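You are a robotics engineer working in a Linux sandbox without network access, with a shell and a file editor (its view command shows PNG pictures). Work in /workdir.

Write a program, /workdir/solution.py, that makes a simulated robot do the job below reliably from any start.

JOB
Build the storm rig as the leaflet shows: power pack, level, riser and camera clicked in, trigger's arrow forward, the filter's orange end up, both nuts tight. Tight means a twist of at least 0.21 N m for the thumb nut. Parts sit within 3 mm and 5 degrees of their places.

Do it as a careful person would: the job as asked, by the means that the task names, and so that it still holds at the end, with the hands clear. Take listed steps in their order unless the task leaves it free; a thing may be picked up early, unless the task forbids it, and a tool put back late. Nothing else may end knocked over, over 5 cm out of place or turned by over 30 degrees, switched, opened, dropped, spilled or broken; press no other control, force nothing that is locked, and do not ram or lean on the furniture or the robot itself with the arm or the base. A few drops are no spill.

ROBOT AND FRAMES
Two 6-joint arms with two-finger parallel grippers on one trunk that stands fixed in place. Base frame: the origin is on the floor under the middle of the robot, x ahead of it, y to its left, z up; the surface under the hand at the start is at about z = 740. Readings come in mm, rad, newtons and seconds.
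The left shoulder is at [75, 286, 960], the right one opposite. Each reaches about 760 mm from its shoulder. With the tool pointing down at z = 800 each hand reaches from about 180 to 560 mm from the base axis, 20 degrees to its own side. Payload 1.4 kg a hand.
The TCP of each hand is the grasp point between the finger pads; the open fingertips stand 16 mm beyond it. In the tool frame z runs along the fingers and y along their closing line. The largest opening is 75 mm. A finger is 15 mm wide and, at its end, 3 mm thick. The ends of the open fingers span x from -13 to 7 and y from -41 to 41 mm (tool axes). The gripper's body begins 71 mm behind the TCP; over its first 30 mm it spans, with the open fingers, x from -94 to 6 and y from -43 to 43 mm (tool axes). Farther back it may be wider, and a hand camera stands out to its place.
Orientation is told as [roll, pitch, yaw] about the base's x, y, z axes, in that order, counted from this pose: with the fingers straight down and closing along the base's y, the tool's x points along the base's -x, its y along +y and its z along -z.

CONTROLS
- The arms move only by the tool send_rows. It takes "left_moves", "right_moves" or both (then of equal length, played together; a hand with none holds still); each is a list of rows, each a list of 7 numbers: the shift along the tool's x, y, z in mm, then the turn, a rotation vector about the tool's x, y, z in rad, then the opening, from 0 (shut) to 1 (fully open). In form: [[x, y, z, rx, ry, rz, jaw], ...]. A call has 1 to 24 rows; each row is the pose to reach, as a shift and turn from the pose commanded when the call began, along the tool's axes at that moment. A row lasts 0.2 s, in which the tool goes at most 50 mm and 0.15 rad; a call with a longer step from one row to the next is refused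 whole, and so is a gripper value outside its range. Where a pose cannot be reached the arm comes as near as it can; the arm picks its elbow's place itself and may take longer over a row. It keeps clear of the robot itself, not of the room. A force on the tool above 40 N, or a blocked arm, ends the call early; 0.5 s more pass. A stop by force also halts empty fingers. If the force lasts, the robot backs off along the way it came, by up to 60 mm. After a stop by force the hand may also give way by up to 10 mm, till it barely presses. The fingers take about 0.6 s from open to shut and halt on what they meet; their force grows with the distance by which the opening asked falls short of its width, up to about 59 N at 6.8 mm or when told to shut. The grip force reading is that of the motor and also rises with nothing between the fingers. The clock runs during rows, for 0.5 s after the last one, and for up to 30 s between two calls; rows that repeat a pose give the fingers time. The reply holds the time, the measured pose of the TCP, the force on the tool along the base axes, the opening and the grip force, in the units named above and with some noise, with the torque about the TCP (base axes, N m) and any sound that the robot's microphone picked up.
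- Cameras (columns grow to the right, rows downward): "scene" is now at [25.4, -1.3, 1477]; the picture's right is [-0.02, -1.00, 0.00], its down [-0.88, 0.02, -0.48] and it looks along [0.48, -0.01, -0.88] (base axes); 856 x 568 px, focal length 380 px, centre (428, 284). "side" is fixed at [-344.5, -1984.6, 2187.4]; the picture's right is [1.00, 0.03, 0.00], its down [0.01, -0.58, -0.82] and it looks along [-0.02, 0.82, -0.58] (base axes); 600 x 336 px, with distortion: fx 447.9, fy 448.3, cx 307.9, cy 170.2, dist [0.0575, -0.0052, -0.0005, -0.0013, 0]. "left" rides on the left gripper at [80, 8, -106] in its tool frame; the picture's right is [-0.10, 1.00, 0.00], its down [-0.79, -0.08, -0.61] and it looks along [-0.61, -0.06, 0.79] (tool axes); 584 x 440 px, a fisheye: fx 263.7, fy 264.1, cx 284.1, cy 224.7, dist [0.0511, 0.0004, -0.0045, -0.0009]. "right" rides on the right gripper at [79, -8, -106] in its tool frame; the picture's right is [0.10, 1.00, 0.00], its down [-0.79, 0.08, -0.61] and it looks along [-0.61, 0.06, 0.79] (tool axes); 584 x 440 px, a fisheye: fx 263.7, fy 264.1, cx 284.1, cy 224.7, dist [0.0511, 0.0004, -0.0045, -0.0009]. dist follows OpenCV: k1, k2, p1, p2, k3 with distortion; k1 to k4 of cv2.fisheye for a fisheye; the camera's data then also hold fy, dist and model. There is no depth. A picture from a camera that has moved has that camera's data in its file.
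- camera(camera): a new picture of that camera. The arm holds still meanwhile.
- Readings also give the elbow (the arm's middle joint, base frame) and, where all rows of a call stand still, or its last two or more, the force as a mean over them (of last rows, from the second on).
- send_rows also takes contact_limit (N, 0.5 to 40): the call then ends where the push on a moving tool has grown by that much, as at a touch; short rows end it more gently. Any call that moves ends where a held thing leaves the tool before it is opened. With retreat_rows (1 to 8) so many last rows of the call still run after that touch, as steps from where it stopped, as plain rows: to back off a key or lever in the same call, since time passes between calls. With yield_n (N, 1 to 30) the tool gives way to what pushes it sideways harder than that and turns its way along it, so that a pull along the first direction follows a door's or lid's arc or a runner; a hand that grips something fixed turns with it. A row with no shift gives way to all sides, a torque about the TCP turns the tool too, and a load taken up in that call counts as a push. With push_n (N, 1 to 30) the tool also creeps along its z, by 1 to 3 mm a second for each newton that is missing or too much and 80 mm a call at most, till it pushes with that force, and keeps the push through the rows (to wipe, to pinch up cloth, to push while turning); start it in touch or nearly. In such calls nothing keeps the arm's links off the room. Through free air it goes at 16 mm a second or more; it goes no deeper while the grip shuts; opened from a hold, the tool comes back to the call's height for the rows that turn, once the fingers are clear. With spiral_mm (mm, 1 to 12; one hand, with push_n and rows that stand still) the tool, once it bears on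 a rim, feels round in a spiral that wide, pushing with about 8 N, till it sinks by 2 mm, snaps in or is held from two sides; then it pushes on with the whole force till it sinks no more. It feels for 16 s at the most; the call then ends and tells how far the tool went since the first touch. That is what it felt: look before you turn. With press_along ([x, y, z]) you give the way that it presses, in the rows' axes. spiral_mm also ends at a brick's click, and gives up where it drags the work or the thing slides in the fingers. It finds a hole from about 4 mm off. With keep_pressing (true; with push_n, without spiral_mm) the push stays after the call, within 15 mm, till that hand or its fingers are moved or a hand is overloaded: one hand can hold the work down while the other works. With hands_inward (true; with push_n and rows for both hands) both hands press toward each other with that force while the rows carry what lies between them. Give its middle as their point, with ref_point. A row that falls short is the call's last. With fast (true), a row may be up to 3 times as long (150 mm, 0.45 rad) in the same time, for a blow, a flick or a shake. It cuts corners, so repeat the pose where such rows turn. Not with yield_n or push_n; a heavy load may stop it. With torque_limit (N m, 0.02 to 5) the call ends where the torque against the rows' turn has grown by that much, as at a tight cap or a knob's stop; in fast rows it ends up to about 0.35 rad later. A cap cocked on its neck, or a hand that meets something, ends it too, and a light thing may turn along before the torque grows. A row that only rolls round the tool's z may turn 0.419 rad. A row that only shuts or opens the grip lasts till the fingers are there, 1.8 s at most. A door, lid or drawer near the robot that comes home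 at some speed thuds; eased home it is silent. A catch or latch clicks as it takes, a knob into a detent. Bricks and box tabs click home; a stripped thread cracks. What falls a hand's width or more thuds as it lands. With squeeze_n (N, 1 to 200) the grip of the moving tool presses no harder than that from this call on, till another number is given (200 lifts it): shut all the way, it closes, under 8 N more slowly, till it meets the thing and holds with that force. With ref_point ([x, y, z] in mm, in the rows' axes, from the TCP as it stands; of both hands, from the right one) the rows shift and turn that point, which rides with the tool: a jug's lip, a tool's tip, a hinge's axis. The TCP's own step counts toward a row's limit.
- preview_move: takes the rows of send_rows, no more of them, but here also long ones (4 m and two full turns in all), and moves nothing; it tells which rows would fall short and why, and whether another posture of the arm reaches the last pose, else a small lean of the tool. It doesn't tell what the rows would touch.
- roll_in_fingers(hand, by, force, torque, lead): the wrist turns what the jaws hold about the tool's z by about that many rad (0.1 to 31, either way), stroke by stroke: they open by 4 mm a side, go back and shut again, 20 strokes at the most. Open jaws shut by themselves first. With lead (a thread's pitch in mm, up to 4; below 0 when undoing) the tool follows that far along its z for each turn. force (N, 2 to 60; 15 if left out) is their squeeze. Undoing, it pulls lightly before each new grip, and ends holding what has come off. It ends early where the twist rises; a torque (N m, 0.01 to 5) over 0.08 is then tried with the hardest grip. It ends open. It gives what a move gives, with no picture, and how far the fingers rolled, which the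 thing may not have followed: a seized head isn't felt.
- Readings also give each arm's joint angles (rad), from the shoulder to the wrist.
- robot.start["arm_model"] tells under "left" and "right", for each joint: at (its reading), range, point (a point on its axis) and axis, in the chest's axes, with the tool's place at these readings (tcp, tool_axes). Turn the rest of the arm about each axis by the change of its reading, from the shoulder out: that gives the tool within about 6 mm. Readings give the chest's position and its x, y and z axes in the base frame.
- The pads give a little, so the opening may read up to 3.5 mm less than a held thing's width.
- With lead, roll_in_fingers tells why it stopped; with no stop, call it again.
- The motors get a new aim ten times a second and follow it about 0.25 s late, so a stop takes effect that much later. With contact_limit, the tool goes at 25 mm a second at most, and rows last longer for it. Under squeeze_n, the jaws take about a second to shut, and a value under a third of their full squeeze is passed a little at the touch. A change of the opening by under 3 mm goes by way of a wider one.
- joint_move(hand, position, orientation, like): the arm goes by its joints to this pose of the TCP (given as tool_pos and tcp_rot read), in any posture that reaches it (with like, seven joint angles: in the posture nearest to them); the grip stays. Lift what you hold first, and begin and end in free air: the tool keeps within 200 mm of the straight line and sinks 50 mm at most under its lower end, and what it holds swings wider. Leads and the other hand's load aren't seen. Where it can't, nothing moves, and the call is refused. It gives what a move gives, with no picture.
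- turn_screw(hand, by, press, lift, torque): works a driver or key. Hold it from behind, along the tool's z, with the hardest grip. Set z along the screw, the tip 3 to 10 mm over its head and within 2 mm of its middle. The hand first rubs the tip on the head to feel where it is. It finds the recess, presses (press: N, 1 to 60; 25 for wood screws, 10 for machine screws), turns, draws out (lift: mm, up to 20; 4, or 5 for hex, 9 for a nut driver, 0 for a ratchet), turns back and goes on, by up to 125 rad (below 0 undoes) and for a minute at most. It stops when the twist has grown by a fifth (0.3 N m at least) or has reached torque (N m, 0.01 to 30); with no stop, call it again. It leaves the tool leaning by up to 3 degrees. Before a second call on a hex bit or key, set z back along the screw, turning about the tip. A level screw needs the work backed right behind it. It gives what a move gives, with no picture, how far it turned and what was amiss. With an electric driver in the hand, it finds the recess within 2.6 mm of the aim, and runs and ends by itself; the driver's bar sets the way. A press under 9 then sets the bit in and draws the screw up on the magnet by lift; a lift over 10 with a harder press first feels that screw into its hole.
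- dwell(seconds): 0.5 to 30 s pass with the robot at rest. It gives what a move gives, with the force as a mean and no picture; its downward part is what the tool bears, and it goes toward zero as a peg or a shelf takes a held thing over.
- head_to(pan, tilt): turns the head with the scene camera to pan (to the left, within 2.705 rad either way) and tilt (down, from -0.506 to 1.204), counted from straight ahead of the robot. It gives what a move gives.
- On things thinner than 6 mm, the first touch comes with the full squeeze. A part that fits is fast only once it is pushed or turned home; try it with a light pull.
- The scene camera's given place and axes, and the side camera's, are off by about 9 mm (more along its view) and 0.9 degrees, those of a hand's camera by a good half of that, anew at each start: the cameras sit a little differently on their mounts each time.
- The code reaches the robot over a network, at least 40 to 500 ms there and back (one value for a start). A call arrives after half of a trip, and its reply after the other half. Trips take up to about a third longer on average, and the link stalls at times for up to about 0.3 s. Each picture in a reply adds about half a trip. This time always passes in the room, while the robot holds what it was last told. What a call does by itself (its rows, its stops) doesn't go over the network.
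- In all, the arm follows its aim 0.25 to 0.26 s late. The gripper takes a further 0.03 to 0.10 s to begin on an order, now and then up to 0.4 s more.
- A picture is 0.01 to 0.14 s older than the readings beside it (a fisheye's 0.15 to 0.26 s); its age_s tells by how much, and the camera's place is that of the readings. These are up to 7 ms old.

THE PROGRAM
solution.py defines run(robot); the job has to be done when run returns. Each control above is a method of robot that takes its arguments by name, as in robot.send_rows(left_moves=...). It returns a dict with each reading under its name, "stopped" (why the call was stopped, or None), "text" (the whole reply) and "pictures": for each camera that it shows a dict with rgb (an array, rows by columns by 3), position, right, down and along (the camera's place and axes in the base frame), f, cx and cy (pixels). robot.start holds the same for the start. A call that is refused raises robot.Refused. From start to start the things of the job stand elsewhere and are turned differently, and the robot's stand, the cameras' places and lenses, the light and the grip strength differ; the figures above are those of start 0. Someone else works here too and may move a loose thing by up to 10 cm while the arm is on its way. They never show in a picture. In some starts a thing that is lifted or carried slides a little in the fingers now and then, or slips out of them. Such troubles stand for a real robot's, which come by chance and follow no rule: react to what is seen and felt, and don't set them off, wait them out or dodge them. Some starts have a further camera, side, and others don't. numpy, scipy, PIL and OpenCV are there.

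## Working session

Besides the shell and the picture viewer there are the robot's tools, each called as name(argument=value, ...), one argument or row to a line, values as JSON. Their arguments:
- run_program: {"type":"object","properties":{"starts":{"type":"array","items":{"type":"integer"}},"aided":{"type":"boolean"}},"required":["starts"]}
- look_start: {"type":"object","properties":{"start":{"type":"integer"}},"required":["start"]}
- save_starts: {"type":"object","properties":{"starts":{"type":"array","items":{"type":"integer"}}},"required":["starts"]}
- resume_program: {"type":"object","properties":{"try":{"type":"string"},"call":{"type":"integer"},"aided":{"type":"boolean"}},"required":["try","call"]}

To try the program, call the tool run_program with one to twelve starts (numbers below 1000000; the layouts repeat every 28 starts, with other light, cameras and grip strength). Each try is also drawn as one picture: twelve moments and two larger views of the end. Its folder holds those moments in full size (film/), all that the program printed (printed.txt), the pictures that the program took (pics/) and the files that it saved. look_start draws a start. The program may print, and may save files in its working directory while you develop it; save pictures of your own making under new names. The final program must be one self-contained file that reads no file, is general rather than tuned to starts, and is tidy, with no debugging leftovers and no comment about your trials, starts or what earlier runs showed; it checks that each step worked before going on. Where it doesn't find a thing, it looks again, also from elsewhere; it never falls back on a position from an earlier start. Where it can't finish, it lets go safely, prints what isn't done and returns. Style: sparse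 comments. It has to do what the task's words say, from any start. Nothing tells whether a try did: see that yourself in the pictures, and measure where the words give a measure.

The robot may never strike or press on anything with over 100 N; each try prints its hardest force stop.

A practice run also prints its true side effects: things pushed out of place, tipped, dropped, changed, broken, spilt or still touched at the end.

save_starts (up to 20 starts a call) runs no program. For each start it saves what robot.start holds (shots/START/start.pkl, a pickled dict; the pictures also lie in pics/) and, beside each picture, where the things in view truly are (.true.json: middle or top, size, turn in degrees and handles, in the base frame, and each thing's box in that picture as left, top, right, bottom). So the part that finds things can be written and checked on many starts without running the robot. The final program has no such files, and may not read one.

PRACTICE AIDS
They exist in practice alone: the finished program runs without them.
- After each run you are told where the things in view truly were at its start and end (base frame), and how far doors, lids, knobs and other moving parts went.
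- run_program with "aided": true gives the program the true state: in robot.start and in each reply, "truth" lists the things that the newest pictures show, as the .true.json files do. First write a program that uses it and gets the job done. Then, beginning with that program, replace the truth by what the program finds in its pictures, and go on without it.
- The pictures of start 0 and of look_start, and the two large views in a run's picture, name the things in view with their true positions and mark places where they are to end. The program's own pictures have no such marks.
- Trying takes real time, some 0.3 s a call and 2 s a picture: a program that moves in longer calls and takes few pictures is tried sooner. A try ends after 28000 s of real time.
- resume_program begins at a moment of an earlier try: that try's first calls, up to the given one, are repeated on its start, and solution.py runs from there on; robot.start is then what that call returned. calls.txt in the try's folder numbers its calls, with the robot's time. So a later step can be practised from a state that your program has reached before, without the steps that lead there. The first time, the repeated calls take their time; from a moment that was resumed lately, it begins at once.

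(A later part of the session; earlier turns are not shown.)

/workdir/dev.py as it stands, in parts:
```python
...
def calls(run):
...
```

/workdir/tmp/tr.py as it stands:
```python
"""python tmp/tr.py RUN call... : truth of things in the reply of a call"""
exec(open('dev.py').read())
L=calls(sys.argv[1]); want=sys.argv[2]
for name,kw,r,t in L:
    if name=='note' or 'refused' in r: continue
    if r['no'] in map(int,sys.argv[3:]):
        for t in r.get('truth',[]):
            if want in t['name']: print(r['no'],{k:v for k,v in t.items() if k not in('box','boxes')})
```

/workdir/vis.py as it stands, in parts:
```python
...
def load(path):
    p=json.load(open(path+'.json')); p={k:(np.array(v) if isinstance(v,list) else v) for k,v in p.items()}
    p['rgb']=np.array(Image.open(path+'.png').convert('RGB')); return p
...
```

run_program(
  starts=[84,85,86,87,88,89,93,94,96,103,109,111],
  aided=true,
)

```text
start 84: the program ran to its end; ended at 1794 s after 734 calls; force stops 0; side effects: none; picture: runs/035_start84/film.png
truly, at the start (base frame, mm): ground plate middle [381.0, -42.0, 760.0], turned -95.0 degrees; lightning trigger middle [240.0, -184.0, 755.0], turned 68.0 degrees; filter holder middle [346.0, -419.0, 781.0], turned -78.0 degrees; square dark filter middle [414.0, -430.0, 782.0], turned -90.0 degrees; tall graduated filter middle [455.0, -430.0, 795.0], turned -90.0 degrees; round weight middle [693.0, 200.0, 748.0], turned -71.0 degrees; round weight middle [562.0, -13.0, 748.0], turned 179.0 degrees; roof post middle [505.0, 370.0, 847.0], turned -90.0 degrees; roof post middle [505.0, 300.0, 847.0], turned -90.0 degrees; rain roof middle [352.0, 261.0, 752.0], turned -88.0 degrees; camera riser middle [569.0, -380.0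, 766.0], turned 99.0 degrees; power pack middle [575.0, -196.0, 760.0], turned -81.0 degrees; bubble level middle [235.0, -101.0, 750.0], turned -37.0 degrees; silver camera middle [446.0, -267.0, 788.0], turned 100.0 degrees; thumb nut middle [501.0, 212.0, 747.0], turned 5.0 degrees; thumb nut middle [238.0, 5.0, 747.0], turned -110.0 degrees
truly, at the end (base frame, mm): ground plate middle [371.0, -41.0, 760.0], turned -75.0 degrees; lightning trigger middle [379.0, -40.0, 901.0], turned -76.0 degrees; filter holder middle [290.0, -62.0, 838.0], turned -75.0 degrees; square dark filter middle [291.0, -62.0, 838.0], turned 105.0 degrees; tall graduated filter middle [282.0, -64.0, 850.0], turned 105.0 degrees; round weight middle [398.0, 61.0, 757.0], turned -177.0 degrees; round weight middle [445.0, -116.0, 757.0], turned 165.0 degrees; roof post middle [327.0, 47.0, 851.0], turned -167.0 degrees; roof post middle [377.0, -140.0, 851.0], turned -167.0 degrees; rain roof middle [351.0, -46.0, 947.0], turned -75.0 degrees; camera riser middle [364.0, -45.0, 775.0], turned -75.0 degrees; power pack middle [427.0, -26.0, 769.0], turned -75.0 degrees; bubble level middle [332.0, -143.0, 759.0], turned -109.0 degrees; silver camera middle [346.0, -48.0, 843.0], turned -75.0 degrees; thumb nut middle [327.0, 47.0, 945.0], turned 27.0 degrees; thumb nut middle [377.0, -140.0, 945.0], turned -123.0 degrees
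cpu 205 calls 734 ["('PRINT', 'The storm rig is built.')"]

start 85: the program ran to its end; ended at 942 s after 205 calls; force stops 0; side effects: none; picture: runs/035_start85/film.png
truly, at the start (base frame, mm): ground plate middle [353.0, -58.0, 760.0], turned -91.0 degrees; lightning trigger middle [566.0, -385.0, 755.0], turned 86.0 degrees; filter holder middle [254.0, -511.0, 781.0], turned -28.0 degrees; square dark filter middle [364.0, -480.0, 782.0], turned -90.0 degrees; tall graduated filter middle [405.0, -480.0, 795.0], turned -90.0 degrees; round weight middle [325.0, 385.0, 748.0], turned -135.0 degrees; round weight middle [584.0, 238.0, 748.0], turned -103.0 degrees; roof post middle [455.0, 320.0, 847.0], turned -90.0 degrees; roof post middle [455.0, 250.0, 847.0], turned -90.0 degrees; rain roof middle [295.0, 212.0, 752.0], turned 158.0 degrees; camera riser middle [219.0, -316.0, 766.0], turned 125.0 degrees; power pack middle [489.0, -217.0, 760.0], turned -119.0 degrees; bubble level middle [494.0, -5.0, 750.0], turned -119.0 degrees; silver camera middle [360.0, -301.0, 788.0], turned -91.0 degrees; thumb nut middle [200.0, 56.0, 747.0], turned -87.0 degrees; thumb nut middle [294.0, -447.0, 747.0], turned -77.0 degrees
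truly, at the end (base frame, mm): ground plate middle [346.0, -66.0, 760.0], turned -76.0 degrees; lightning trigger middle [566.0, -385.0, 755.0], turned 86.0 degrees; filter holder middle [254.0, -511.0, 781.0], turned -28.0 degrees; square dark filter middle [364.0, -480.0, 782.0], turned -90.0 degrees; tall graduated filter middle [405.0, -480.0, 795.0], turned -90.0 degrees; round weight middle [325.0, 385.0, 748.0], turned -135.0 degrees; round weight middle [584.0, 238.0, 748.0], turned -103.0 degrees; roof post middle [455.0, 320.0, 847.0], turned -90.0 degrees; roof post middle [455.0, 250.0, 847.0], turned -90.0 degrees; rain roof middle [295.0, 212.0, 752.0], turned 158.0 degrees; camera riser middle [219.0, -316.0, 766.0], turned 125.0 degrees; power pack middle [484.0, -57.0, 759.0], turned -67.0 degrees; bubble level middle [305.0, -167.0, 759.0], turned 172.0 degrees; silver camera middle [360.0, -301.0, 788.0], turned -91.0 degrees; thumb nut middle [200.0, 56.0, 747.0], turned -87.0 degrees; thumb nut middle [294.0, -447.0, 747.0], turned -77.0 degrees
cpu 463 calls 205 ["('PRINT', 'Not done: power pack, round weight, round weight, camera riser, silver camera, lightning trigger, filter holder, square dark filter, tall graduated filter, roof post, roof post, rain roof, "]

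start 86: the program ran to its end; ended at 2114 s after 982 calls; force stops 0; side effects: none; picture: runs/035_start86/film.png
truly, at the start (base frame, mm): ground plate middle [451.0, -120.0, 760.0], turned -92.0 degrees; lightning trigger middle [565.0, -499.0, 755.0], turned -53.0 degrees; filter holder middle [300.0, -514.0, 781.0], turned -95.0 degrees; square dark filter middle [464.0, -480.0, 782.0], turned -90.0 degrees; tall graduated filter middle [505.0, -480.0, 795.0], turned -90.0 degrees; round weight middle [623.0, 326.0, 748.0], turned -108.0 degrees; round weight middle [578.0, 85.0, 748.0], turned -102.0 degrees; roof post middle [555.0, 320.0, 847.0], turned -90.0 degrees; roof post middle [555.0, 250.0, 847.0], turned -90.0 degrees; rain roof middle [404.0, 210.0, 752.0], turned -60.0 degrees; camera riser middle [386.0, -382.0, 766.0], turned -161.0 degrees; power pack middle [644.0, -53.0, 760.0], turned 130.0 degrees; bubble level middle [316.0, -249.0, 750.0], turned -36.0 degrees; silver camera middle [603.0, -373.0, 788.0], turned -179.0 degrees; thumb nut middle [297.0, -189.0, 747.0], turned -122.0 degrees; thumb nut middle [251.0, -43.0, 747.0], turned -95.0 degrees
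truly, at the end (base frame, mm): ground plate middle [388.0, -100.0, 760.0], turned -74.0 degrees; lightning trigger middle [395.0, -98.0, 901.0], turned -75.0 degrees; filter holder middle [307.0, -122.0, 838.0], turned -75.0 degrees; square dark filter middle [308.0, -122.0, 838.0], turned 105.0 degrees; tall graduated filter middle [299.0, -125.0, 850.0], turned 106.0 degrees; round weight middle [412.0, 3.0, 757.0], turned 143.0 degrees; roof post middle [395.0, -199.0, 851.0], turned -166.0 degrees; roof post middle [342.0, -12.0, 851.0], turned -166.0 degrees; rain roof middle [368.0, -106.0, 947.0], turned -74.0 degrees; camera riser middle [380.0, -104.0, 775.0], turned -74.0 degrees; power pack middle [443.0, -84.0, 769.0], turned -74.0 degrees; bubble level middle [350.0, -202.0, 759.0], turned -71.0 degrees; silver camera middle [363.0, -107.0, 843.0], turned -75.0 degrees; thumb nut middle [342.0, -12.0, 945.0], turned 70.0 degrees; thumb nut middle [395.0, -199.0, 945.0], turned -162.0 degrees
cpu 187 calls 982 ["('PRINT', 'The storm rig is built.')"]

start 87: the program ran to its end; ended at 1896 s after 872 calls; force stops 0; side effects: none; picture: runs/035_start87/film.png
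truly, at the start (base frame, mm): ground plate middle [440.0, -218.0, 760.0], turned -84.0 degrees; lightning trigger middle [566.0, -577.0, 755.0], turned -156.0 degrees; filter holder middle [357.0, -552.0, 781.0], turned 119.0 degrees; square dark filter middle [464.0, -580.0, 782.0], turned -90.0 degrees; tall graduated filter middle [505.0, -580.0, 795.0], turned -90.0 degrees; round weight middle [523.0, 27.0, 748.0], turned 12.0 degrees; round weight middle [728.0, 122.0, 748.0], turned 169.0 degrees; roof post middle [555.0, 220.0, 847.0], turned -90.0 degrees; roof post middle [555.0, 150.0, 847.0], turned -90.0 degrees; rain roof middle [374.0, 52.0, 752.0], turned -88.0 degrees; camera riser middle [409.0, -438.0, 766.0], turned 84.0 degrees; power pack middle [604.0, -215.0, 760.0], turned 89.0 degrees; bubble level middle [584.0, -329.0, 750.0], turned -57.0 degrees; silver camera middle [528.0, -426.0, 788.0], turned 5.0 degrees; thumb nut middle [298.0, -143.0, 747.0], turned -142.0 degrees; thumb nut middle [292.0, -412.0, 747.0], turned -113.0 degrees
truly, at the end (base frame, mm): ground plate middle [390.0, -36.0, 760.0], turned -74.0 degrees; lightning trigger middle [397.0, -34.0, 901.0], turned -74.0 degrees; filter holder middle [309.0, -58.0, 838.0], turned -74.0 degrees; square dark filter middle [310.0, -58.0, 838.0], turned 106.0 degrees; tall graduated filter middle [302.0, -60.0, 850.0], turned 106.0 degrees; round weight middle [415.0, 67.0, 757.0], turned 55.0 degrees; round weight middle [465.0, -110.0, 757.0], turned 46.0 degrees; roof post middle [397.0, -135.0, 851.0], turned -166.0 degrees; roof post middle [344.0, 52.0, 851.0], turned -166.0 degrees; rain roof middle [371.0, -42.0, 947.0], turned -74.0 degrees; camera riser middle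 [383.0, -40.0, 775.0], turned -74.0 degrees; power pack middle [446.0, -20.0, 769.0], turned -74.0 degrees; bubble level middle [352.0, -138.0, 759.0], turned -77.0 degrees; silver camera middle [365.0, -43.0, 843.0], turned -74.0 degrees; thumb nut middle [344.0, 52.0, 945.0], turned -156.0 degrees; thumb nut middle [397.0, -135.0, 945.0], turned 142.0 degrees
cpu 253 calls 871 ["('PRINT', 'The storm rig is built.')"]

start 88: the program ran to its end; ended at 1624 s after 742 calls; force stops 0; side effects: none; picture: runs/035_start88/film.png
truly, at the start (base frame, mm): ground plate middle [421.0, -38.0, 760.0], turned -91.0 degrees; lightning trigger middle [536.0, -469.0, 755.0], turned -86.0 degrees; filter holder middle [293.0, -495.0, 781.0], turned 84.0 degrees; square dark filter middle [414.0, -430.0, 782.0], turned -90.0 degrees; tall graduated filter middle [455.0, -430.0, 795.0], turned -90.0 degrees; round weight middle [642.0, 254.0, 748.0], turned 2.0 degrees; round weight middle [598.0, 72.0, 748.0], turned 15.0 degrees; roof post middle [505.0, 370.0, 847.0], turned -90.0 degrees; roof post middle [505.0, 300.0, 847.0], turned -90.0 degrees; rain roof middle [345.0, 228.0, 752.0], turned -162.0 degrees; camera riser middle [365.0, -282.0, 766.0], turned 7.0 degrees; power pack middle [594.0, -152.0, 760.0], turned -178.0 degrees; bubble level middle [265.0, -35.0, 750.0], turned 102.0 degrees; silver camera middle [495.0, -298.0, 788.0], turned -71.0 degrees; thumb nut middle [259.0, 22.0, 747.0], turned -121.0 degrees; thumb nut middle [585.0, -39.0, 747.0], turned -63.0 degrees
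truly, at the end (base frame, mm): ground plate middle [301.0, -40.0, 760.0], turned -90.0 degrees; lightning trigger middle [308.0, -40.0, 901.0], turned -91.0 degrees; filter holder middle [217.0, -40.0, 838.0], turned -90.0 degrees; square dark filter middle [218.0, -40.0, 838.0], turned 90.0 degrees; tall graduated filter middle [209.0, -39.0, 850.0], turned 90.0 degrees; round weight middle [353.0, 52.0, 757.0], turned -46.0 degrees; round weight middle [353.0, -132.0, 757.0], turned -21.0 degrees; roof post middle [282.0, -138.0, 851.0], turned 179.0 degrees; roof post middle [281.0, 57.0, 851.0], turned 178.0 degrees; rain roof middle [282.0, -41.0, 947.0], turned 91.0 degrees; camera riser middle [293.0, -42.0, 775.0], turned -90.0 degrees; power pack middle [359.0, -40.0, 769.0], turned -90.0 degrees; bubble level middle [237.0, -128.0, 759.0], turned 142.0 degrees; silver camera middle [275.0, -40.0, 843.0], turned -90.0 degrees; thumb nut middle [282.0, -138.0, 945.0], turned 40.0 degrees; thumb nut middle [282.0, 57.0, 945.0], turned -9.0 degrees
cpu 161 calls 742 ["('PRINT', 'The storm rig is built.')"]

start 89: the program ran to its end; ended at 1940 s after 810 calls; force stops 0; side effects: none; picture: runs/035_start89/film.png
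truly, at the start (base frame, mm): ground plate middle [454.0, -249.0, 760.0], turned -95.0 degrees; lightning trigger middle [308.0, -651.0, 755.0], turned -29.0 degrees; filter holder middle [272.0, -530.0, 781.0], turned 121.0 degrees; square dark filter middle [414.0, -630.0, 782.0], turned -90.0 degrees; tall graduated filter middle [455.0, -630.0, 795.0], turned -90.0 degrees; round weight middle [608.0, 113.0, 748.0], turned -40.0 degrees; round weight middle [624.0, -55.0, 748.0], turned -34.0 degrees; roof post middle [505.0, 170.0, 847.0], turned -90.0 degrees; roof post middle [505.0, 100.0, 847.0], turned -90.0 degrees; rain roof middle [353.0, 130.0, 752.0], turned 62.0 degrees; camera riser middle [378.0, -461.0, 766.0], turned -130.0 degrees; power pack middle [277.0, -224.0, 760.0], turned 174.0 degrees; bubble level middle [247.0, -675.0, 750.0], turned -88.0 degrees; silver camera middle [516.0, -485.0, 788.0], turned 61.0 degrees; thumb nut middle [249.0, -162.0, 747.0], turned -153.0 degrees; thumb nut middle [302.0, -348.0, 747.0], turned 137.0 degrees
truly, at the end (base frame, mm): ground plate middle [416.0, -176.0, 760.0], turned -91.0 degrees; lightning trigger middle [423.0, -176.0, 901.0], turned -91.0 degrees; filter holder middle [332.0, -174.0, 838.0], turned -91.0 degrees; square dark filter middle [333.0, -174.0, 838.0], turned 89.0 degrees; tall graduated filter middle [324.0, -174.0, 850.0], turned 89.0 degrees; round weight middle [466.0, -268.0, 757.0], turned -76.0 degrees; round weight middle [469.0, -85.0, 757.0], turned -72.0 degrees; roof post middle [398.0, -78.0, 851.0], turned 179.0 degrees; roof post middle [394.0, -272.0, 851.0], turned -93.0 degrees; rain roof middle [397.0, -174.0, 947.0], turned 89.0 degrees; camera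 riser middle [408.0, -177.0, 775.0], turned -91.0 degrees; power pack middle [474.0, -176.0, 769.0], turned -91.0 degrees; bubble level middle [351.0, -262.0, 759.0], turned -103.0 degrees; silver camera middle [390.0, -175.0, 843.0], turned -91.0 degrees; thumb nut middle [394.0, -272.0, 945.0], turned 15.0 degrees; thumb nut middle [398.0, -78.0, 946.0], turned 179.0 degrees
cpu 155 calls 810 ["('PRINT', 'The storm rig is built.')"]

start 93: the program ran to its end; ended at 1933 s after 767 calls; force stops 0; side effects: none; picture: runs/035_start93/film.png
truly, at the start (base frame, mm): ground plate middle [394.0, -48.0, 760.0], turned -87.0 degrees; lightning trigger middle [290.0, -456.0, 755.0], turned 101.0 degrees; filter holder middle [395.0, -249.0, 781.0], turned -62.0 degrees; square dark filter middle [414.0, -430.0, 782.0], turned -90.0 degrees; tall graduated filter middle [455.0, -430.0, 795.0], turned -90.0 degrees; round weight middle [550.0, 181.0, 748.0], turned -66.0 degrees; round weight middle [576.0, 73.0, 748.0], turned 86.0 degrees; roof post middle [505.0, 370.0, 847.0], turned -90.0 degrees; roof post middle [505.0, 300.0, 847.0], turned -90.0 degrees; rain roof middle [344.0, 285.0, 752.0], turned -71.0 degrees; camera riser middle [305.0, -271.0, 766.0], turned -102.0 degrees; power pack middle [563.0, -9.0, 760.0], turned 36.0 degrees; bubble level middle [244.0, -90.0, 750.0], turned 90.0 degrees; silver camera middle [510.0, -285.0, 788.0], turned 103.0 degrees; thumb nut middle [585.0, -89.0, 747.0], turned 78.0 degrees; thumb nut middle [235.0, -14.0, 747.0], turned 97.0 degrees
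truly, at the end (base frame, mm): ground plate middle [370.0, -22.0, 760.0], turned -88.0 degrees; lightning trigger middle [378.0, -22.0, 901.0], turned -89.0 degrees; filter holder middle [287.0, -26.0, 838.0], turned -88.0 degrees; square dark filter middle [288.0, -25.0, 838.0], turned 92.0 degrees; tall graduated filter middle [279.0, -26.0, 850.0], turned 92.0 degrees; round weight middle [419.0, 72.0, 757.0], turned -124.0 degrees; round weight middle [425.0, -113.0, 757.0], turned 88.0 degrees; roof post middle [354.0, -120.0, 851.0], turned -180.0 degrees; roof post middle [347.0, 74.0, 851.0], turned -90.0 degrees; rain roof middle [350.0, -23.0, 947.0], turned -88.0 degrees; camera riser middle [362.0, -25.0, 775.0], turned -88.0 degrees; power pack middle [428.0, -20.0, 769.0], turned -88.0 degrees; bubble level middle [310.0, -113.0, 759.0], turned 168.0 degrees; silver camera middle [344.0, -23.0, 843.0], turned -88.0 degrees; thumb nut middle [347.0, 73.0, 945.0], turned -131.0 degrees; thumb nut middle [354.0, -120.0, 945.0], turned -11.0 degrees
cpu 190 calls 767 ["('PRINT', 'The storm rig is built.')"]

start 94: the program ran to its end; ended at 2448 s after 851 calls; force stops 0; side effects: none; picture: runs/035_start94/film.png
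truly, at the start (base frame, mm): ground plate middle [450.0, -172.0, 760.0], turned -90.0 degrees; lightning trigger middle [637.0, -494.0, 755.0], turned -112.0 degrees; filter holder middle [591.0, -399.0, 781.0], turned -132.0 degrees; square dark filter middle [464.0, -530.0, 782.0], turned -90.0 degrees; tall graduated filter middle [505.0, -530.0, 795.0], turned -90.0 degrees; round weight middle [614.0, -18.0, 748.0], turned -15.0 degrees; round weight middle [626.0, -125.0, 748.0], turned 110.0 degrees; roof post middle [555.0, 270.0, 847.0], turned -90.0 degrees; roof post middle [555.0, 200.0, 847.0], turned -90.0 degrees; rain roof middle [416.0, 103.0, 752.0], turned -88.0 degrees; camera riser middle [318.0, -539.0, 766.0], turned 9.0 degrees; power pack middle [599.0, -221.0, 760.0], turned -104.0 degrees; bubble level middle [258.0, -9.0, 750.0], turned 87.0 degrees; silver camera middle [372.0, -394.0, 788.0], turned 128.0 degrees; thumb nut middle [310.0, -212.0, 747.0], turned -13.0 degrees; thumb nut middle [282.0, -145.0, 747.0], turned -145.0 degrees
truly, at the end (base frame, mm): ground plate middle [340.0, -180.0, 760.0], turned -89.0 degrees; lightning trigger middle [340.0, -179.0, 903.0], turned -90.0 degrees; filter holder middle [252.0, -180.0, 835.0], turned -89.0 degrees; square dark filter middle [253.0, -181.0, 835.0], turned 91.0 degrees; tall graduated filter middle [243.0, -181.0, 847.0], turned 91.0 degrees; round weight middle [392.0, -271.0, 757.0], turned -40.0 degrees; round weight middle [391.0, -88.0, 757.0], turned 124.0 degrees; roof post middle [319.0, -83.0, 851.0], turned 179.0 degrees; roof post middle [321.0, -277.0, 851.0], turned 179.0 degrees; rain roof middle [320.0, -180.0, 947.0], turned -89.0 degrees; camera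 riser middle [331.0, -182.0, 776.0], turned -89.0 degrees; power pack middle [398.0, -179.0, 769.0], turned -89.0 degrees; bubble level middle [277.0, -269.0, 759.0], turned 4.0 degrees; silver camera middle [309.0, -180.0, 843.0], turned -89.0 degrees; thumb nut middle [321.0, -277.0, 945.0], turned -124.0 degrees; thumb nut middle [319.0, -83.0, 945.0], turned 124.0 degrees
cpu 733 calls 851 ["('PRINT', 'The storm rig is built.')"]

start 96: the program ran to its end; ended at 1946 s after 839 calls; force stops 8, the hardest at 55 N; side effects: rig post0 is still touched; rig roof is still touched; picture: runs/035_start96/film.png
truly, at the start (base frame, mm): ground plate middle [417.0, -122.0, 760.0], turned -85.0 degrees; lightning trigger middle [625.0, -403.0, 755.0], turned 44.0 degrees; filter holder middle [264.0, -500.0, 781.0], turned 108.0 degrees; square dark filter middle [414.0, -530.0, 782.0], turned -90.0 degrees; tall graduated filter middle [455.0, -530.0, 795.0], turned -90.0 degrees; round weight middle [579.0, 44.0, 748.0], turned -25.0 degrees; round weight middle [628.0, 241.0, 748.0], turned -12.0 degrees; roof post middle [505.0, 270.0, 847.0], turned -90.0 degrees; roof post middle [505.0, 200.0, 847.0], turned -90.0 degrees; rain roof middle [338.0, 182.0, 752.0], turned -111.0 degrees; camera riser middle [308.0, -364.0, 766.0], turned 115.0 degrees; power pack middle [605.0, -158.0, 760.0], turned 100.0 degrees; bubble level middle [228.0, -302.0, 750.0], turned 53.0 degrees; silver camera middle [460.0, -356.0, 788.0], turned 129.0 degrees; thumb nut middle [243.0, -57.0, 747.0], turned -138.0 degrees; thumb nut middle [255.0, -181.0, 747.0], turned -135.0 degrees
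truly, at the end (base frame, mm): ground plate middle [245.0, -496.0, 759.0], turned 148.0 degrees; lightning trigger middle [240.0, -501.0, 900.0], turned 147.0 degrees; filter holder middle [290.0, -426.0, 836.0], turned 147.0 degrees; square dark filter middle [290.0, -427.0, 836.0], turned -33.0 degrees; tall graduated filter middle [294.0, -420.0, 849.0], turned -33.0 degrees; round weight middle [295.0, -589.0, 757.0], turned 67.0 degrees; round weight middle [139.0, -491.0, 755.0], turned -149.0 degrees; roof post middle [171.0, -417.0, 854.0], turned 57.0 degrees; roof post middle [258.0, -594.0, 893.0], turned 28.0 degrees; rain roof middle [208.0, -490.0, 968.0], turned 116.0 degrees; camera riser middle [248.0, -488.0, 774.0], turned 148.0 degrees; power pack middle [214.0, -545.0, 768.0], turned 148.0 degrees; bubble level middle [206.0, -395.0, 756.0], turned -1.0 degrees; silver camera middle [259.0, -474.0, 842.0], turned 147.0 degrees; thumb nut middle [251.0, -577.0, 985.0], turned -100.0 degrees; thumb nut middle [167.0, -406.0, 948.0], turned -90.0 degrees
cpu 250 calls 838 ["('PRINT', 'Not done: thumb nut.')"]

start 103: the program ran to its end; ended at 1465 s after 658 calls; force stops 0; side effects: none; picture: runs/035_start103/film.png
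truly, at the start (base frame, mm): ground plate middle [324.0, -294.0, 760.0], turned 93.0 degrees; lightning trigger middle [210.0, -804.0, 755.0], turned -42.0 degrees; filter holder middle [478.0, -659.0, 781.0], turned -32.0 degrees; square dark filter middle [364.0, -680.0, 782.0], turned -90.0 degrees; tall graduated filter middle [405.0, -680.0, 795.0], turned -90.0 degrees; round weight middle [492.0, -43.0, 748.0], turned -68.0 degrees; round weight middle [666.0, -89.0, 748.0], turned -91.0 degrees; roof post middle [455.0, 120.0, 847.0], turned -90.0 degrees; roof post middle [455.0, 50.0, 847.0], turned -90.0 degrees; rain roof middle [302.0, 97.0, 752.0], turned -76.0 degrees; camera riser middle [267.0, -507.0, 766.0], turned -107.0 degrees; power pack middle [555.0, -481.0, 760.0], turned -128.0 degrees; bubble level middle [496.0, -277.0, 750.0], turned -76.0 degrees; silver camera middle [398.0, -528.0, 788.0], turned -14.0 degrees; thumb nut middle [197.0, -393.0, 747.0], turned -2.0 degrees; thumb nut middle [564.0, -299.0, 747.0], turned -44.0 degrees
truly, at the end (base frame, mm): ground plate middle [309.0, -187.0, 760.0], turned 93.0 degrees; lightning trigger middle [301.0, -187.0, 901.0], turned 94.0 degrees; filter holder middle [392.0, -183.0, 838.0], turned 93.0 degrees; square dark filter middle [391.0, -183.0, 838.0], turned 93.0 degrees; tall graduated filter middle [400.0, -182.0, 850.0], turned 93.0 degrees; round weight middle [262.0, -282.0, 757.0], turned -19.0 degrees; round weight middle [252.0, -98.0, 757.0], turned 17.0 degrees; roof post middle [324.0, -89.0, 851.0], turned -179.0 degrees; roof post middle [334.0, -283.0, 851.0], turned -89.0 degrees; rain roof middle [330.0, -187.0, 947.0], turned -87.0 degrees; camera riser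 middle [317.0, -185.0, 775.0], turned 93.0 degrees; power pack middle [251.0, -190.0, 769.0], turned 93.0 degrees; bubble level middle [368.0, -96.0, 759.0], turned 74.0 degrees; silver camera middle [335.0, -186.0, 843.0], turned 93.0 degrees; thumb nut middle [325.0, -89.0, 945.0], turned -87.0 degrees; thumb nut middle [334.0, -283.0, 945.0], turned 152.0 degrees
cpu 151 calls 658 ["('PRINT', 'The storm rig is built.')"]

start 109: the program ran to its end; ended at 1929 s after 865 calls; force stops 0; side effects: none; picture: runs/035_start109/film.png
truly, at the start (base frame, mm): ground plate middle [355.0, -122.0, 760.0], turned -92.0 degrees; lightning trigger middle [500.0, -584.0, 755.0], turned -98.0 degrees; filter holder middle [284.0, -440.0, 781.0], turned 64.0 degrees; square dark filter middle [364.0, -480.0, 782.0], turned -90.0 degrees; tall graduated filter middle [405.0, -480.0, 795.0], turned -90.0 degrees; round weight middle [566.0, 120.0, 748.0], turned 133.0 degrees; round weight middle [451.0, 426.0, 748.0], turned 15.0 degrees; roof post middle [455.0, 320.0, 847.0], turned -90.0 degrees; roof post middle [455.0, 250.0, 847.0], turned -90.0 degrees; rain roof middle [316.0, 189.0, 752.0], turned -92.0 degrees; camera riser middle [301.0, -334.0, 766.0], turned 180.0 degrees; power pack middle [516.0, -95.0, 760.0], turned -40.0 degrees; bubble level middle [242.0, -364.0, 750.0], turned -60.0 degrees; silver camera middle [504.0, -376.0, 788.0], turned 35.0 degrees; thumb nut middle [218.0, 4.0, 747.0], turned -162.0 degrees; thumb nut middle [469.0, 43.0, 747.0], turned -169.0 degrees
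truly, at the end (base frame, mm): ground plate middle [343.0, -73.0, 760.0], turned -91.0 degrees; lightning trigger middle [350.0, -73.0, 901.0], turned -92.0 degrees; filter holder middle [259.0, -72.0, 838.0], turned -91.0 degrees; square dark filter middle [260.0, -72.0, 838.0], turned 89.0 degrees; tall graduated filter middle [251.0, -73.0, 850.0], turned 89.0 degrees; round weight middle [393.0, -166.0, 757.0], turned -174.0 degrees; round weight middle [396.0, 18.0, 757.0], turned 88.0 degrees; roof post middle [321.0, -170.0, 851.0], turned 178.0 degrees; roof post middle [324.0, 24.0, 851.0], turned 177.0 degrees; rain roof middle [322.0, -73.0, 947.0], turned -90.0 degrees; camera riser middle [335.0, -75.0, 775.0], turned -91.0 degrees; power pack middle [401.0, -74.0, 769.0], turned -91.0 degrees; bubble level middle [278.0, -161.0, 759.0], turned -43.0 degrees; silver camera middle [317.0, -73.0, 843.0], turned -91.0 degrees; thumb nut middle [323.0, 24.0, 945.0], turned 55.0 degrees; thumb nut middle [321.0, -170.0, 945.0], turned 164.0 degrees
cpu 209 calls 865 ["('PRINT', 'The storm rig is built.')"]

start 111: the program ran to its end; ended at 1736 s after 808 calls; force stops 1, the hardest at 40 N; side effects: none; picture: runs/035_start111/film.png
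truly, at the start (base frame, mm): ground plate middle [539.0, -139.0, 760.0], turned -87.0 degrees; lightning trigger middle [369.0, -410.0, 755.0], turned 5.0 degrees; filter holder middle [548.0, -625.0, 781.0], turned -34.0 degrees; square dark filter middle [514.0, -530.0, 782.0], turned -90.0 degrees; tall graduated filter middle [555.0, -530.0, 795.0], turned -90.0 degrees; round weight middle [717.0, 287.0, 748.0], turned -22.0 degrees; round weight middle [546.0, 71.0, 748.0], turned 121.0 degrees; roof post middle [605.0, 270.0, 847.0], turned -90.0 degrees; roof post middle [605.0, 200.0, 847.0], turned -90.0 degrees; rain roof middle [460.0, 241.0, 752.0], turned -86.0 degrees; camera riser middle [452.0, -539.0, 766.0], turned 168.0 degrees; power pack middle [705.0, -255.0, 760.0], turned 129.0 degrees; bubble level middle [437.0, -350.0, 750.0], turned 146.0 degrees; silver camera middle [592.0, -367.0, 788.0], turned 87.0 degrees; thumb nut middle [378.0, -47.0, 747.0], turned 109.0 degrees; thumb nut middle [381.0, -259.0, 747.0], turned 101.0 degrees
truly, at the end (base frame, mm): ground plate middle [385.0, -44.0, 760.0], turned -87.0 degrees; lightning trigger middle [393.0, -44.0, 901.0], turned -90.0 degrees; filter holder middle [301.0, -49.0, 838.0], turned -87.0 degrees; square dark filter middle [303.0, -49.0, 838.0], turned 94.0 degrees; tall graduated filter middle [293.0, -49.0, 850.0], turned 93.0 degrees; round weight middle [442.0, -134.0, 757.0], turned -29.0 degrees; round weight middle [432.0, 51.0, 757.0], turned 78.0 degrees; roof post middle [371.0, -142.0, 851.0], turned -178.0 degrees; roof post middle [360.0, 51.0, 851.0], turned -179.0 degrees; rain roof middle [365.0, -45.0, 947.0], turned -86.0 degrees; camera riser middle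 [377.0, -47.0, 775.0], turned -87.0 degrees; power pack middle [443.0, -41.0, 769.0], turned -87.0 degrees; bubble level middle [326.0, -136.0, 759.0], turned 167.0 degrees; silver camera middle [359.0, -46.0, 843.0], turned -87.0 degrees; thumb nut middle [360.0, 51.0, 945.0], turned -67.0 degrees; thumb nut middle [371.0, -142.0, 945.0], turned -26.0 degrees
cpu 178 calls 806 ["('PRINT', 'The storm rig is built.')"]
```

```bash
cd /workdir; cat tmp/mock_all.txt; python tmp/sd.py '035_*' 1 | sed -E 's/ [a-z]+[lr][0-9]+\[[0-4]\]//g' | cut -c1-900
```

```text
1  (353,-58,-91)->(320,-80,-75) ~nut tri:r38> roo:l0> <4.2> <4.2> | 252c 2227r 120p 52s
4  (421,-38,-91)->(380,-20,-91) ~nut ris:r0> nut:l0> <4.2> nut:r30[8]> <4.2> | 272c 2501r 124p 50s
7  (456,-106,-90)->(391,-20,-90)~roof ~roof pac:r44> ris:r0> <4.2> nut:r30[8]> <4.2> | 269c 2451r 124p 53s
10  (450,-172,-90)->(343,-160,-90)~nut~nut ~nut ~nut <4.2> nut:l0> <4.3> | 260c 2321r 120p 331s
12  (417,-122,-85)->(380,-140,-85) ~nut ~nut pac:r38[10]> tri:r30> <4.2> nut:l0> <4.2> | 289c 2715r 128p 269s
15  (455,-100,-90)->(343,-80,-90)~nut~leve ~nut ~leve pac:r50> hol:r20> <4.3> <4.2> | 273c 2445r 124p 151s
17  (463,-132,-98)->(391,0,-90)~nut~nut ~nut ~nut pac:r30> tri:r0> hol:r64[12]> <4.2> <4.2> | 292c 2777r 128p 109s
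19  (324,-294,93)->(300,-180,93) pac:r0[8]> nut:r12[7]> <4.2> nut:r30[8]> <4.3> | 259c 2282r 120p 135s
22  (427,-275,-97)->(400,-200,-97) ~nut wei:l30> nut:l0> <4.2> nut:r20[7]> <4.2> | 267c 2429r 124p 174s
24  (419,-38,-91)->(343,-40,-91) ~came pac:r47[13]> wei:l50[10]> ris:r0> <4.2> <4.2> | 264c 2286r 124p 101s
26  (517,-157,-87)->(391,-140,-87)~nut ~nut wei:l50[12]> ~came ris:r60> hol:r51[11]> pos:l50[6] <4.2> nut:r44[9]> <1.4> | 292c 2573r 132p 50s
3  (440,-218,-84)->(383,0,-75)~roof ~roof ~nut pac:r20[9]> DRAGweig wei:l50[9]> tri:r33[11]> <4.2> nut:r0> <4.2> | 306c 2640r 135p 63s
6  (518,-23,-115)->(363,80,-105)~nut ~nut wei:l50[10]> cam:r10> hol:r20> <4.2> <4.2> | 280c 2473r 124p 55s
8  (355,-50,-90)->(355,-50,-90) ~nut pac:r31[10]> ris:r10> cam:r0> nut:l0> <4.2> <4.2> | 274c 2575r 125p 177s
11  (421,-90,-87)->(360,-20,-75)~nut ~nut ~nut <4.2> <4.2> | 250c 2236r 116p 408s
14  (456,-131,-93)->(383,-20,-93) ~nut pac:r38> DRAGweig wei:l50[9]> tri:r0> hol:r10> <4.2> <4.2> | 296c 2657r 131p 125s
16  (359,-117,-90)->(320,-60,-75) ~nut tri:r10> <4.2> <4.2> | 247c 2231r 116p 116s
18  (401,-171,-67)->(320,-120,-75) <4.3> <4.2> | 224c 2055r 108p 106s
20  (405,0,-90)->(405,0,-90) ~nut ~nut pac:r30> tri:r38> <4.2> <4.2> | 260c 2348r 121p 174s
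23  (427,-69,-87)->(360,-20,-75) ~nut nut:l0> <4.2> <4.2> | 253c 2274r 116p 123s
25  (355,-122,-92)->(320,-80,-105) ~nut cam:r20> <4.3> <4.2> | 239c 2181r 116p 84s
27  (539,-139,-87)->(391,-20,-87)~nut~weig ~nut ~weig pac:r56[12]> wei:l50[10]> hol:r30> <4.2> nut:r30[8]> <4.2> | 303c 2757r 132p 49s
== 035_start103 packr0[8] >0 nutr12[7] >0 nutr44[10] >0 658!The storm rig is built.
== 035_start109 aside-nut aside-holde levelr39[12] >0 82slid(-7,-0,9,0,0,0) >0 >0 365slid(-1,0,0,0,0,0) 513!thumb nut slipped out of fingers. nutr20[12] >0 865!The storm rig is built.
== 035_start111 aside-nut aside-weigh packr57[12] >0 weighl48[14] >0 camerr1[11] >0 >0 432!a move was refused: row 1 steps farther than a r 438witness(-0,0,-2,0,-0,-0) 465!roof post slipped out of fingers. 466!a move was refused: row 1 steps farther than a r nutr0[6] >0 806!The storm rig is built.
== 035_start84 27!ground plate does not stand as expected. aside-nutX aside-nut aside-camer packr30[9] >0 riserr20[8] >0 273!no lightning trigger is in sight. >0 >0 734!The storm rig is built.
== 035_start85 95!power pack slipped out of fingers. 110!there is no way to bring a power pack to its pla 203!Stopped: too many setbacks. 205!Not done: power pack, round weight, round weight
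== 035_start86 aside-nut packl50[5] >0 drag-weigh 227!round weight does not stand as expected. weighl39[16] >0 454!left arm cannot reach there. 482witness(-1,0,-1,-0,-0,-2) 526witness(1,0,-1,-0,-0,-2) >0 >0 982!The storm rig is built.
== 035_start87 aside-roof aside-nut 99!a move was refused: row 1 steps farther than a r packr20[9] >0 178!left arm cannot reach there. 196!ground plate does not stand as expected. drag-weigh weighl44[5] triggr38[12] >0 512witness(-2,0,-2,-1,-2,-3) 690!thumb nut does not stand as expected. 695!thumb nut does not stand as expected. nutl0[7] 701!thumb nut does not stand as expected. 703!left arm fell short of its way. nutl34[13] >0 871!The storm rig is built.
== 035_start88 aside-nut aside-level >0 423witness(-1,0,1,-0,1,-1) >0 nutr30[8] 606!thumb nut does not stand as expected. 742!The storm rig is built.
== 035_start89 aside-nut >0 262!right hand met something on its way. >0 810!The storm rig is built.
== 035_start93 aside-nut >0 >0 347!tall graduated filter slipped out of fingers. drag-grad gradr180[10] flush 390PASSl 409witness(1,0,-1,0,-1,0) 620!there is no way to bring a thumb nut to its plac nutr49[14] >0 767!The storm rig is built.
== 035_start94 aside-roofX 26!rain roof cannot be shifted. aside-nut >0 277!lightning trigger is not in its seat. 390!filter holder does not stand as expected. holder25[7] 396!filter holder does not stand as expected. holder25[10] 406!filter holder slipped out of fingers. holder21[13] 424PASSl postl50[6] 851!The storm rig is built.
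== 035_start96 aside-nut 54!thumb nut does not stand as expected. aside-nut packr38[9] >0 >0 468witness(2,-0,4,1,-2,2) 470!right arm fell short of its way. 751!a move was refused: row 1 steps farther than a r 753!right arm was stopped on its way. 778!thumb nut is not in its seat. 797!right arm was stopped on its way. 835!right arm fell short of its way. 836!right arm was stopped on its way. 836!Stopped: too many setbacks. 837!right arm was stopped on its way. 838!Not done: thumb nut.
```

```bash
cd /workdir && python - <<'E'
import pickle,glob,numpy as np
np.set_printoptions(precision=3,suppress=True,linewidth=200)
for d in sorted(glob.glob('/workdir/runs/03[45]_*')):
    L=pickle.load(open(d+'/calls.pkl','rb')); n=-1; prev=None
    for name,kw,r,t in L:
        if name=='note': continue
        if 'refused' in r:
            k=[k for k in kw if 'moves' in k][0]; print(d[-11:],n,r['refused'][:150],len(kw[k]),np.array(kw[k][:2]),'prev',prev[0],[len(v) for k,v in prev[1].items() if 'moves' in k])
        else: n+=1
        prev=name,kw
E
python show.py 035_start96 1 735 800 | cut -c1-200
```

```text
35_start111 432 row 1 steps farther than a row can; nothing moved 15 [[-36.702 -15.964   3.08    0.03   -0.08    0.126   0.   ]
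 [-67.246 -36.252   8.418   0.069  -0.14    0.231   0.   ]] prev send_rows [16]
35_start111 466 row 1 steps farther than a row can; nothing moved 13 [[ 22.984  35.653 -16.137  -0.036  -0.026  -0.15    1.   ]
 [ 50.81   64.87  -24.886  -0.054   0.006  -0.272   1.   ]] prev send_rows [13]
035_start87 99 row 1 steps farther than a row can; nothing moved 12 [[  1.54   52.27  -15.894  -0.037   0.03    0.027   0.613]
 [ -4.519  92.916 -30.354  -0.048   0.022   0.052   0.613]] prev send_rows [13]
035_start96 751 row 1 steps farther than a row can; nothing moved 23 [[ 3.13   1.839  0.818 -0.001  0.015  0.163  0.   ]
 [ 3.274  1.883  0.97  -0.001  0.015  0.268  0.   ]] prev send_rows [24]
== 035_start96
738 look plat0.72/2 nut0.58/1
744 stroke 4.2 [-0.2 0. -1.5] [0.08]
748 look plat0.75/1 nut0.56/1
751 REFUSED row 1 steps farther than a row can; nothing moved
751 PRINT Setback: a move was refused: row 1 steps farther than a row can; nothing moved.
753 r 13  [397.7 -366.5 1026.5] F [0. 0. -0.] w 0.0 stopped in row 13 (right hand): the force on the tool passed its limit at 40 N (the readings are from after the stop)
753 PRINT Setback: the right arm was stopped on its way.
755 survey !plat0.02/0 leaf0.89/16
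758 look !plat0.00/0 !nut0.01/2
761 look !plat0.01/0 !nut0.05/3
769 look !plat0.03/1
769 confirm False -0.6
773 look !plat0.02/1
773 confirm False -0.3
778 look !plat0.00/0
778 confirm False -0.7
778 PRINT Setback: the thumb nut is not in its seat.
781 survey !plat0.02/0 leaf0.89/16
785 look !plat0.03/1
785 guesses [284.1 -44. 750. ] [(0.13, [280.0, -8.0, 842.0], 91), (0.13, [216.0, -76.0, 808.0], 90), (0.12, [160.0, 16.0, 759.0], 83)]
790 look !plat0.04/0
790 guesses [284.1 -44. 750. ] [(0.26, [217.0, -94.0, 901.0], 92), (0.17, [214.0, -111.0, 901.0], 90), (0.1, [190.0, -137.0, 893.0], 4)]
792 look !plat0.04/1
792 guesses [312.6 -229.6 938.4] [(0.35, [489.0, -653.0, 759.0], 91), (0.23, [476.0, -638.0, 742.0], 1), (0.21, [480.0, -644.0, 745.0], 179)]
794 look stan0.50/4 !nut0.01/9
796 look stan0.62/3 !nut0.04/17
796 decide thumb nut [(0.0, 0), (0.0, 0), (0.06, 91), (0.11, 90), (-0.03, 1), (0.06, 0), (0.01, 179), (0.07, 180), (0.04, 0), (0.08, 0), (0.04, 180), (0.07, 180), (-0.01, 90), (0.07, 90), (0.04, 0), (
797 r 18  [369.1 -522.4 887.5] F [-3. -1. 6.] w 39.8 stopped in row 16 (right hand): the force on the tool passed its limit at 48 N (the readings are from after the stop)
797 PRINT Setback: the right arm was stopped on its way.
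799 survey !plat0.02/0 leaf0.89/16
```

```bash
cd /workdir && python show.py 035_start85 1 88 125 | cut -c1-260; python tmp/tr.py 035_start85 "" 100 | cut -c1-150 | grep -E "pack|plate|level"
```

```text
== 035_start85
90 look came0.51/8 plat0.82/2 pack0.86/14 roof0.66/1
95 r 21  [407. -45.5 820.7] F [1. 1. 0.] w 0.0 stopped in row 21 (right hand): the held thing left the tool
95 PRINT Setback: the power pack slipped out of the fingers.
99 survey plat0.91/0 roof0.94/2 leaf0.90/17 rise0.77/1 nut0.82/1 nut0.92/0 trig0.89/4 came0.69/2 stan0.85/3 weig0.95/7 weig0.96/2 hold0.88/1
103 look plat0.89/2 roof0.75/2
103 guesses [482.6 -53.4 756.6] [(0.76, [481.0, -53.0, 760.0], 11), (0.76, [481.0, -53.0, 760.0], 11), (0.65, [482.0, -52.0, 759.0], 178)]
108 look plat0.69/2 came0.68/1 pack0.50/0
110 look plat0.75/1 came0.80/3 pack0.62/13
110 decide power pack [(0.0, 0), (0.01, 0), (0.51, 11), (0.6, 0), (0.51, 11), (0.6, 0), (0.52, 179), (0.59, 180), (0.67, 88), (0.73, 90), (0.56, 90), (0.61, 90), (0.51, 179), (0.59, 180), (0.67, 88), (0.73, 90), (0.62, 88), (0.69, 90), (0.52, 179), (0.59, 180)
110 PRINT Setback: there is no way to bring a power pack to its place.
113 survey plat0.90/0 roof0.93/2 leaf0.90/17 rise0.76/1 nut0.83/1 nut0.92/0 trig0.90/4 came0.69/2 stan0.84/3 weig0.95/7 weig0.95/2 hold0.88/1
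116 look plat0.85/2 came0.80/2
116 guesses [483.7 -53.4 755.1] [(0.95, [484.0, -52.0, 756.0], 178), (0.95, [484.0, -52.0, 756.0], 178), (0.95, [484.0, -52.0, 756.0], 178)]
118 look plat0.79/2 roof0.84/1 pack0.64/0
120 look plat0.79/4 roof0.93/1 pack0.66/6 stan0.89/0 post0.98/0 post0.98/0
120 decide power pack [(0.77, 89), (0.66, 179), (0.72, 180), (0.66, 179), (0.72, 180), (0.66, 179), (0.73, 180), (0.66, 179), (0.72, 180), (0.72, 89), (0.76, 90), (0.72, 89), (0.76, 90), (0.7, 92), (0.76, 90), (0.7, 92), (0.7, 92), (0.76, 90)]
120 PRINT Setback: there is no way to bring a power pack to its place.
123 survey plat0.89/0 roof0.93/3 leaf0.90/17 rise0.75/1 nut0.82/1 nut0.93/0 trig0.90/4 came0.69/2 stan0.84/3 weig0.95/7 weig0.96/2 hold0.88/1
100 {'name': 'ground plate', 'centre': [346.0, -66.0, 760.0], 'size': [250.0, 170.0, 41.0], 'yaw': -76.0, 'tilt': 0, 'foot_top_z': [740.0, 781.0]}
100 {'name': 'power pack', 'centre': [484.0, -57.0, 759.0], 'size': [71.0, 39.0, 40.0], 'yaw': -67.0, 'tilt': 90, 'foot_top_z': [740.0, 779.0]}
100 {'name': 'bubble level', 'centre': [305.0, -167.0, 759.0], 'size': [25.0, 25.0, 19.0], 'yaw': 172.0, 'tilt': 0, 'foot_top_z': [749.0, 768.0]}
```

```bash
cd /workdir && python show.py 035_start94 1 205 300 | cut -c1-200 | grep -v " held \| look " ; for n in 215 225 235 250 262 277; do python tmp/tr.py 035_start94 "" $n | cut -c1-170 | grep -E "camera|plate|trigger"; done
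```

```text
== 035_start94
208 aimed [-0.4 -0.8 17.1]
212 r 8 {'contact_limit': 6} [332.7 -185. 800.1] F [-1. -0. 1.] w 65.8 stopped in row 7 (right hand): touch
212 lowered [-0.1 0.3 1.3]
213 r 8 {'push_n': 12} [332.7 -185.3 798.6] F [-1. 0. 11.] w 65.8 heard: snap
214 seen [0.4 0.1 0.3]
217 left [-0.1 -0. 0.7] ['snap'] True
217 step 5 silver camera right 0.0 1.0 False
232 aimed [-0.5 0.9 10.8]
234 r 6 {'contact_limit': 6} [345.2 -222.9 866.4] F [-0. -0. 0.] w 41.8 stopped in row 6 (right hand): touch
234 lowered [-1. -0.7 -0.2]
235 r 8 {'push_n': 12} [344.7 -223. 864.7] F [-1. -1. 9.] w 41.8 heard: snap
236 seen [-0.8 -0.8 -1.3]
239 left [-0.1 -0.2 0.1] ['snap'] True
239 step 6 lightning trigger right 38.0 1.0 False
257 aimed [-0.7 26.1 1.7]
260 lowered [-0.6 -0.4 -0.4]
261 r 17 {'push_n': 7} [335.8 -183.6 906.4] F [2. -0. 2.] w 33.1 heard: pop
261 shoved [333.8 -182.7 913.5]
263 seen [-0.6 -13.9 3.5]
266 left [0. 0. 0.] ['pop'] False
270 confirm False 0.2
275 confirm False 0.3
277 confirm False 0.2
277 PRINT Setback: the lightning trigger is not in its seat.
280 survey plat0.66/4 roof0.98/2 leaf0.90/16 nut0.88/0 nut0.90/0 stan0.79/0 hold0.86/1
284 guesses [340.4 -183.9 899. ] [(0.76, [338.0, -180.0, 902.0], 5), (0.75, [337.0, -181.0, 903.0], 4), (0.74, [338.0, -180.0, 902.0], 4)]
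293 decide lightning trigger [(0.0, 1), (0.18, 0), (0.62, 5), (0.62, 5), (0.0, 0), (0.62, 5), (0.0, 0), (0.62, 5), (0.62, 5), (0.0, 0), (0.41, 174), (0.0, 180), (0.62, 5), (0.0, 0), (0.62, 5), (0.4, 1
295 left [0. 0. 0.] ['pop'] False
299 confirm False 0.3
215 {'name': 'ground plate', 'centre': [340.0, -180.0, 760.0], 'size': [250.0, 170.0, 41.0], 'yaw': -89.0, 'tilt': 0, 'foot_top_z': [740.0, 781.0]}
215 {'name': 'lightning trigger', 'centre': [637.0, -494.0, 755.0], 'size': [34.0, 45.0, 30.0], 'yaw': -112.0, 'tilt': 0, 'foot_top_z': [740.0, 770.0]}
215 {'name': 'camera riser', 'centre': [332.0, -182.0, 775.0], 'size': [52.0, 66.0, 52.0], 'yaw': -90.0, 'tilt': 0, 'foot_top_z': [749.0, 801.0]}
215 {'name': 'silver camera', 'centre': [372.0, -394.0, 788.0], 'size': [124.0, 104.0, 97.0], 'yaw': 128.0, 'tilt': 0, 'foot_top_z': [740.0, 837.0]}
225 {'name': 'ground plate', 'centre': [340.0, -180.0, 760.0], 'size': [250.0, 170.0, 41.0], 'yaw': -89.0, 'tilt': 0, 'foot_top_z': [740.0, 781.0]}
225 {'name': 'lightning trigger', 'centre': [637.0, -494.0, 755.0], 'size': [34.0, 45.0, 30.0], 'yaw': -112.0, 'tilt': 0, 'foot_top_z': [740.0, 770.0]}
225 {'name': 'camera riser', 'centre': [332.0, -182.0, 775.0], 'size': [52.0, 66.0, 52.0], 'yaw': -90.0, 'tilt': 0, 'foot_top_z': [749.0, 801.0]}
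225 {'name': 'silver camera', 'centre': [371.0, -394.0, 807.0], 'size': [124.0, 104.0, 97.0], 'yaw': 128.0, 'tilt': 0, 'foot_top_z': [758.0, 856.0]}
235 {'name': 'ground plate', 'centre': [340.0, -180.0, 760.0], 'size': [250.0, 170.0, 41.0], 'yaw': -89.0, 'tilt': 0, 'foot_top_z': [740.0, 781.0]}
235 {'name': 'lightning trigger', 'centre': [637.0, -494.0, 755.0], 'size': [34.0, 45.0, 30.0], 'yaw': -112.0, 'tilt': 0, 'foot_top_z': [740.0, 770.0]}
235 {'name': 'camera riser', 'centre': [332.0, -182.0, 775.0], 'size': [52.0, 66.0, 52.0], 'yaw': -90.0, 'tilt': 0, 'foot_top_z': [749.0, 801.0]}
235 {'name': 'silver camera', 'centre': [314.0, -180.0, 843.0], 'size': [124.0, 104.0, 97.0], 'yaw': -90.0, 'tilt': 0, 'foot_top_z': [794.0, 892.0]}
250 {'name': 'ground plate', 'centre': [340.0, -180.0, 760.0], 'size': [250.0, 170.0, 41.0], 'yaw': -89.0, 'tilt': 0, 'foot_top_z': [740.0, 781.0]}
250 {'name': 'lightning trigger', 'centre': [378.0, -182.0, 913.0], 'size': [34.0, 45.0, 30.0], 'yaw': -89.0, 'tilt': 0, 'foot_top_z': [898.0, 928.0]}
250 {'name': 'camera riser', 'centre': [332.0, -182.0, 775.0], 'size': [52.0, 66.0, 52.0], 'yaw': -90.0, 'tilt': 0, 'foot_top_z': [749.0, 801.0]}
250 {'name': 'silver camera', 'centre': [314.0, -180.0, 843.0], 'size': [124.0, 104.0, 97.0], 'yaw': -90.0, 'tilt': 0, 'foot_top_z': [794.0, 891.0]}
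262 {'name': 'ground plate', 'centre': [340.0, -180.0, 760.0], 'size': [250.0, 170.0, 41.0], 'yaw': -89.0, 'tilt': 0, 'foot_top_z': [740.0, 781.0]}
262 {'name': 'lightning trigger', 'centre': [333.0, -179.0, 905.0], 'size': [34.0, 45.0, 30.0], 'yaw': -89.0, 'tilt': 2, 'foot_top_z': [889.0, 921.0]}
262 {'name': 'camera riser', 'centre': [330.0, -182.0, 777.0], 'size': [52.0, 66.0, 52.0], 'yaw': -89.0, 'tilt': 6, 'foot_top_z': [748.0, 806.0]}
262 {'name': 'silver camera', 'centre': [305.0, -180.0, 843.0], 'size': [124.0, 104.0, 97.0], 'yaw': -89.0, 'tilt': 6, 'foot_top_z': [789.0, 896.0]}
277 {'name': 'ground plate', 'centre': [340.0, -180.0, 760.0], 'size': [250.0, 170.0, 41.0], 'yaw': -89.0, 'tilt': 0, 'foot_top_z': [740.0, 781.0]}
277 {'name': 'lightning trigger', 'centre': [333.0, -179.0, 904.0], 'size': [34.0, 45.0, 30.0], 'yaw': -89.0, 'tilt': 6, 'foot_top_z': [887.0, 921.0]}
277 {'name': 'camera riser', 'centre': [330.0, -182.0, 777.0], 'size': [52.0, 66.0, 52.0], 'yaw': -89.0, 'tilt': 6, 'foot_top_z': [748.0, 806.0]}
277 {'name': 'silver camera', 'centre': [305.0, -180.0, 843.0], 'size': [124.0, 104.0, 97.0], 'yaw': -89.0, 'tilt': 6, 'foot_top_z': [789.0, 896.0]}
```

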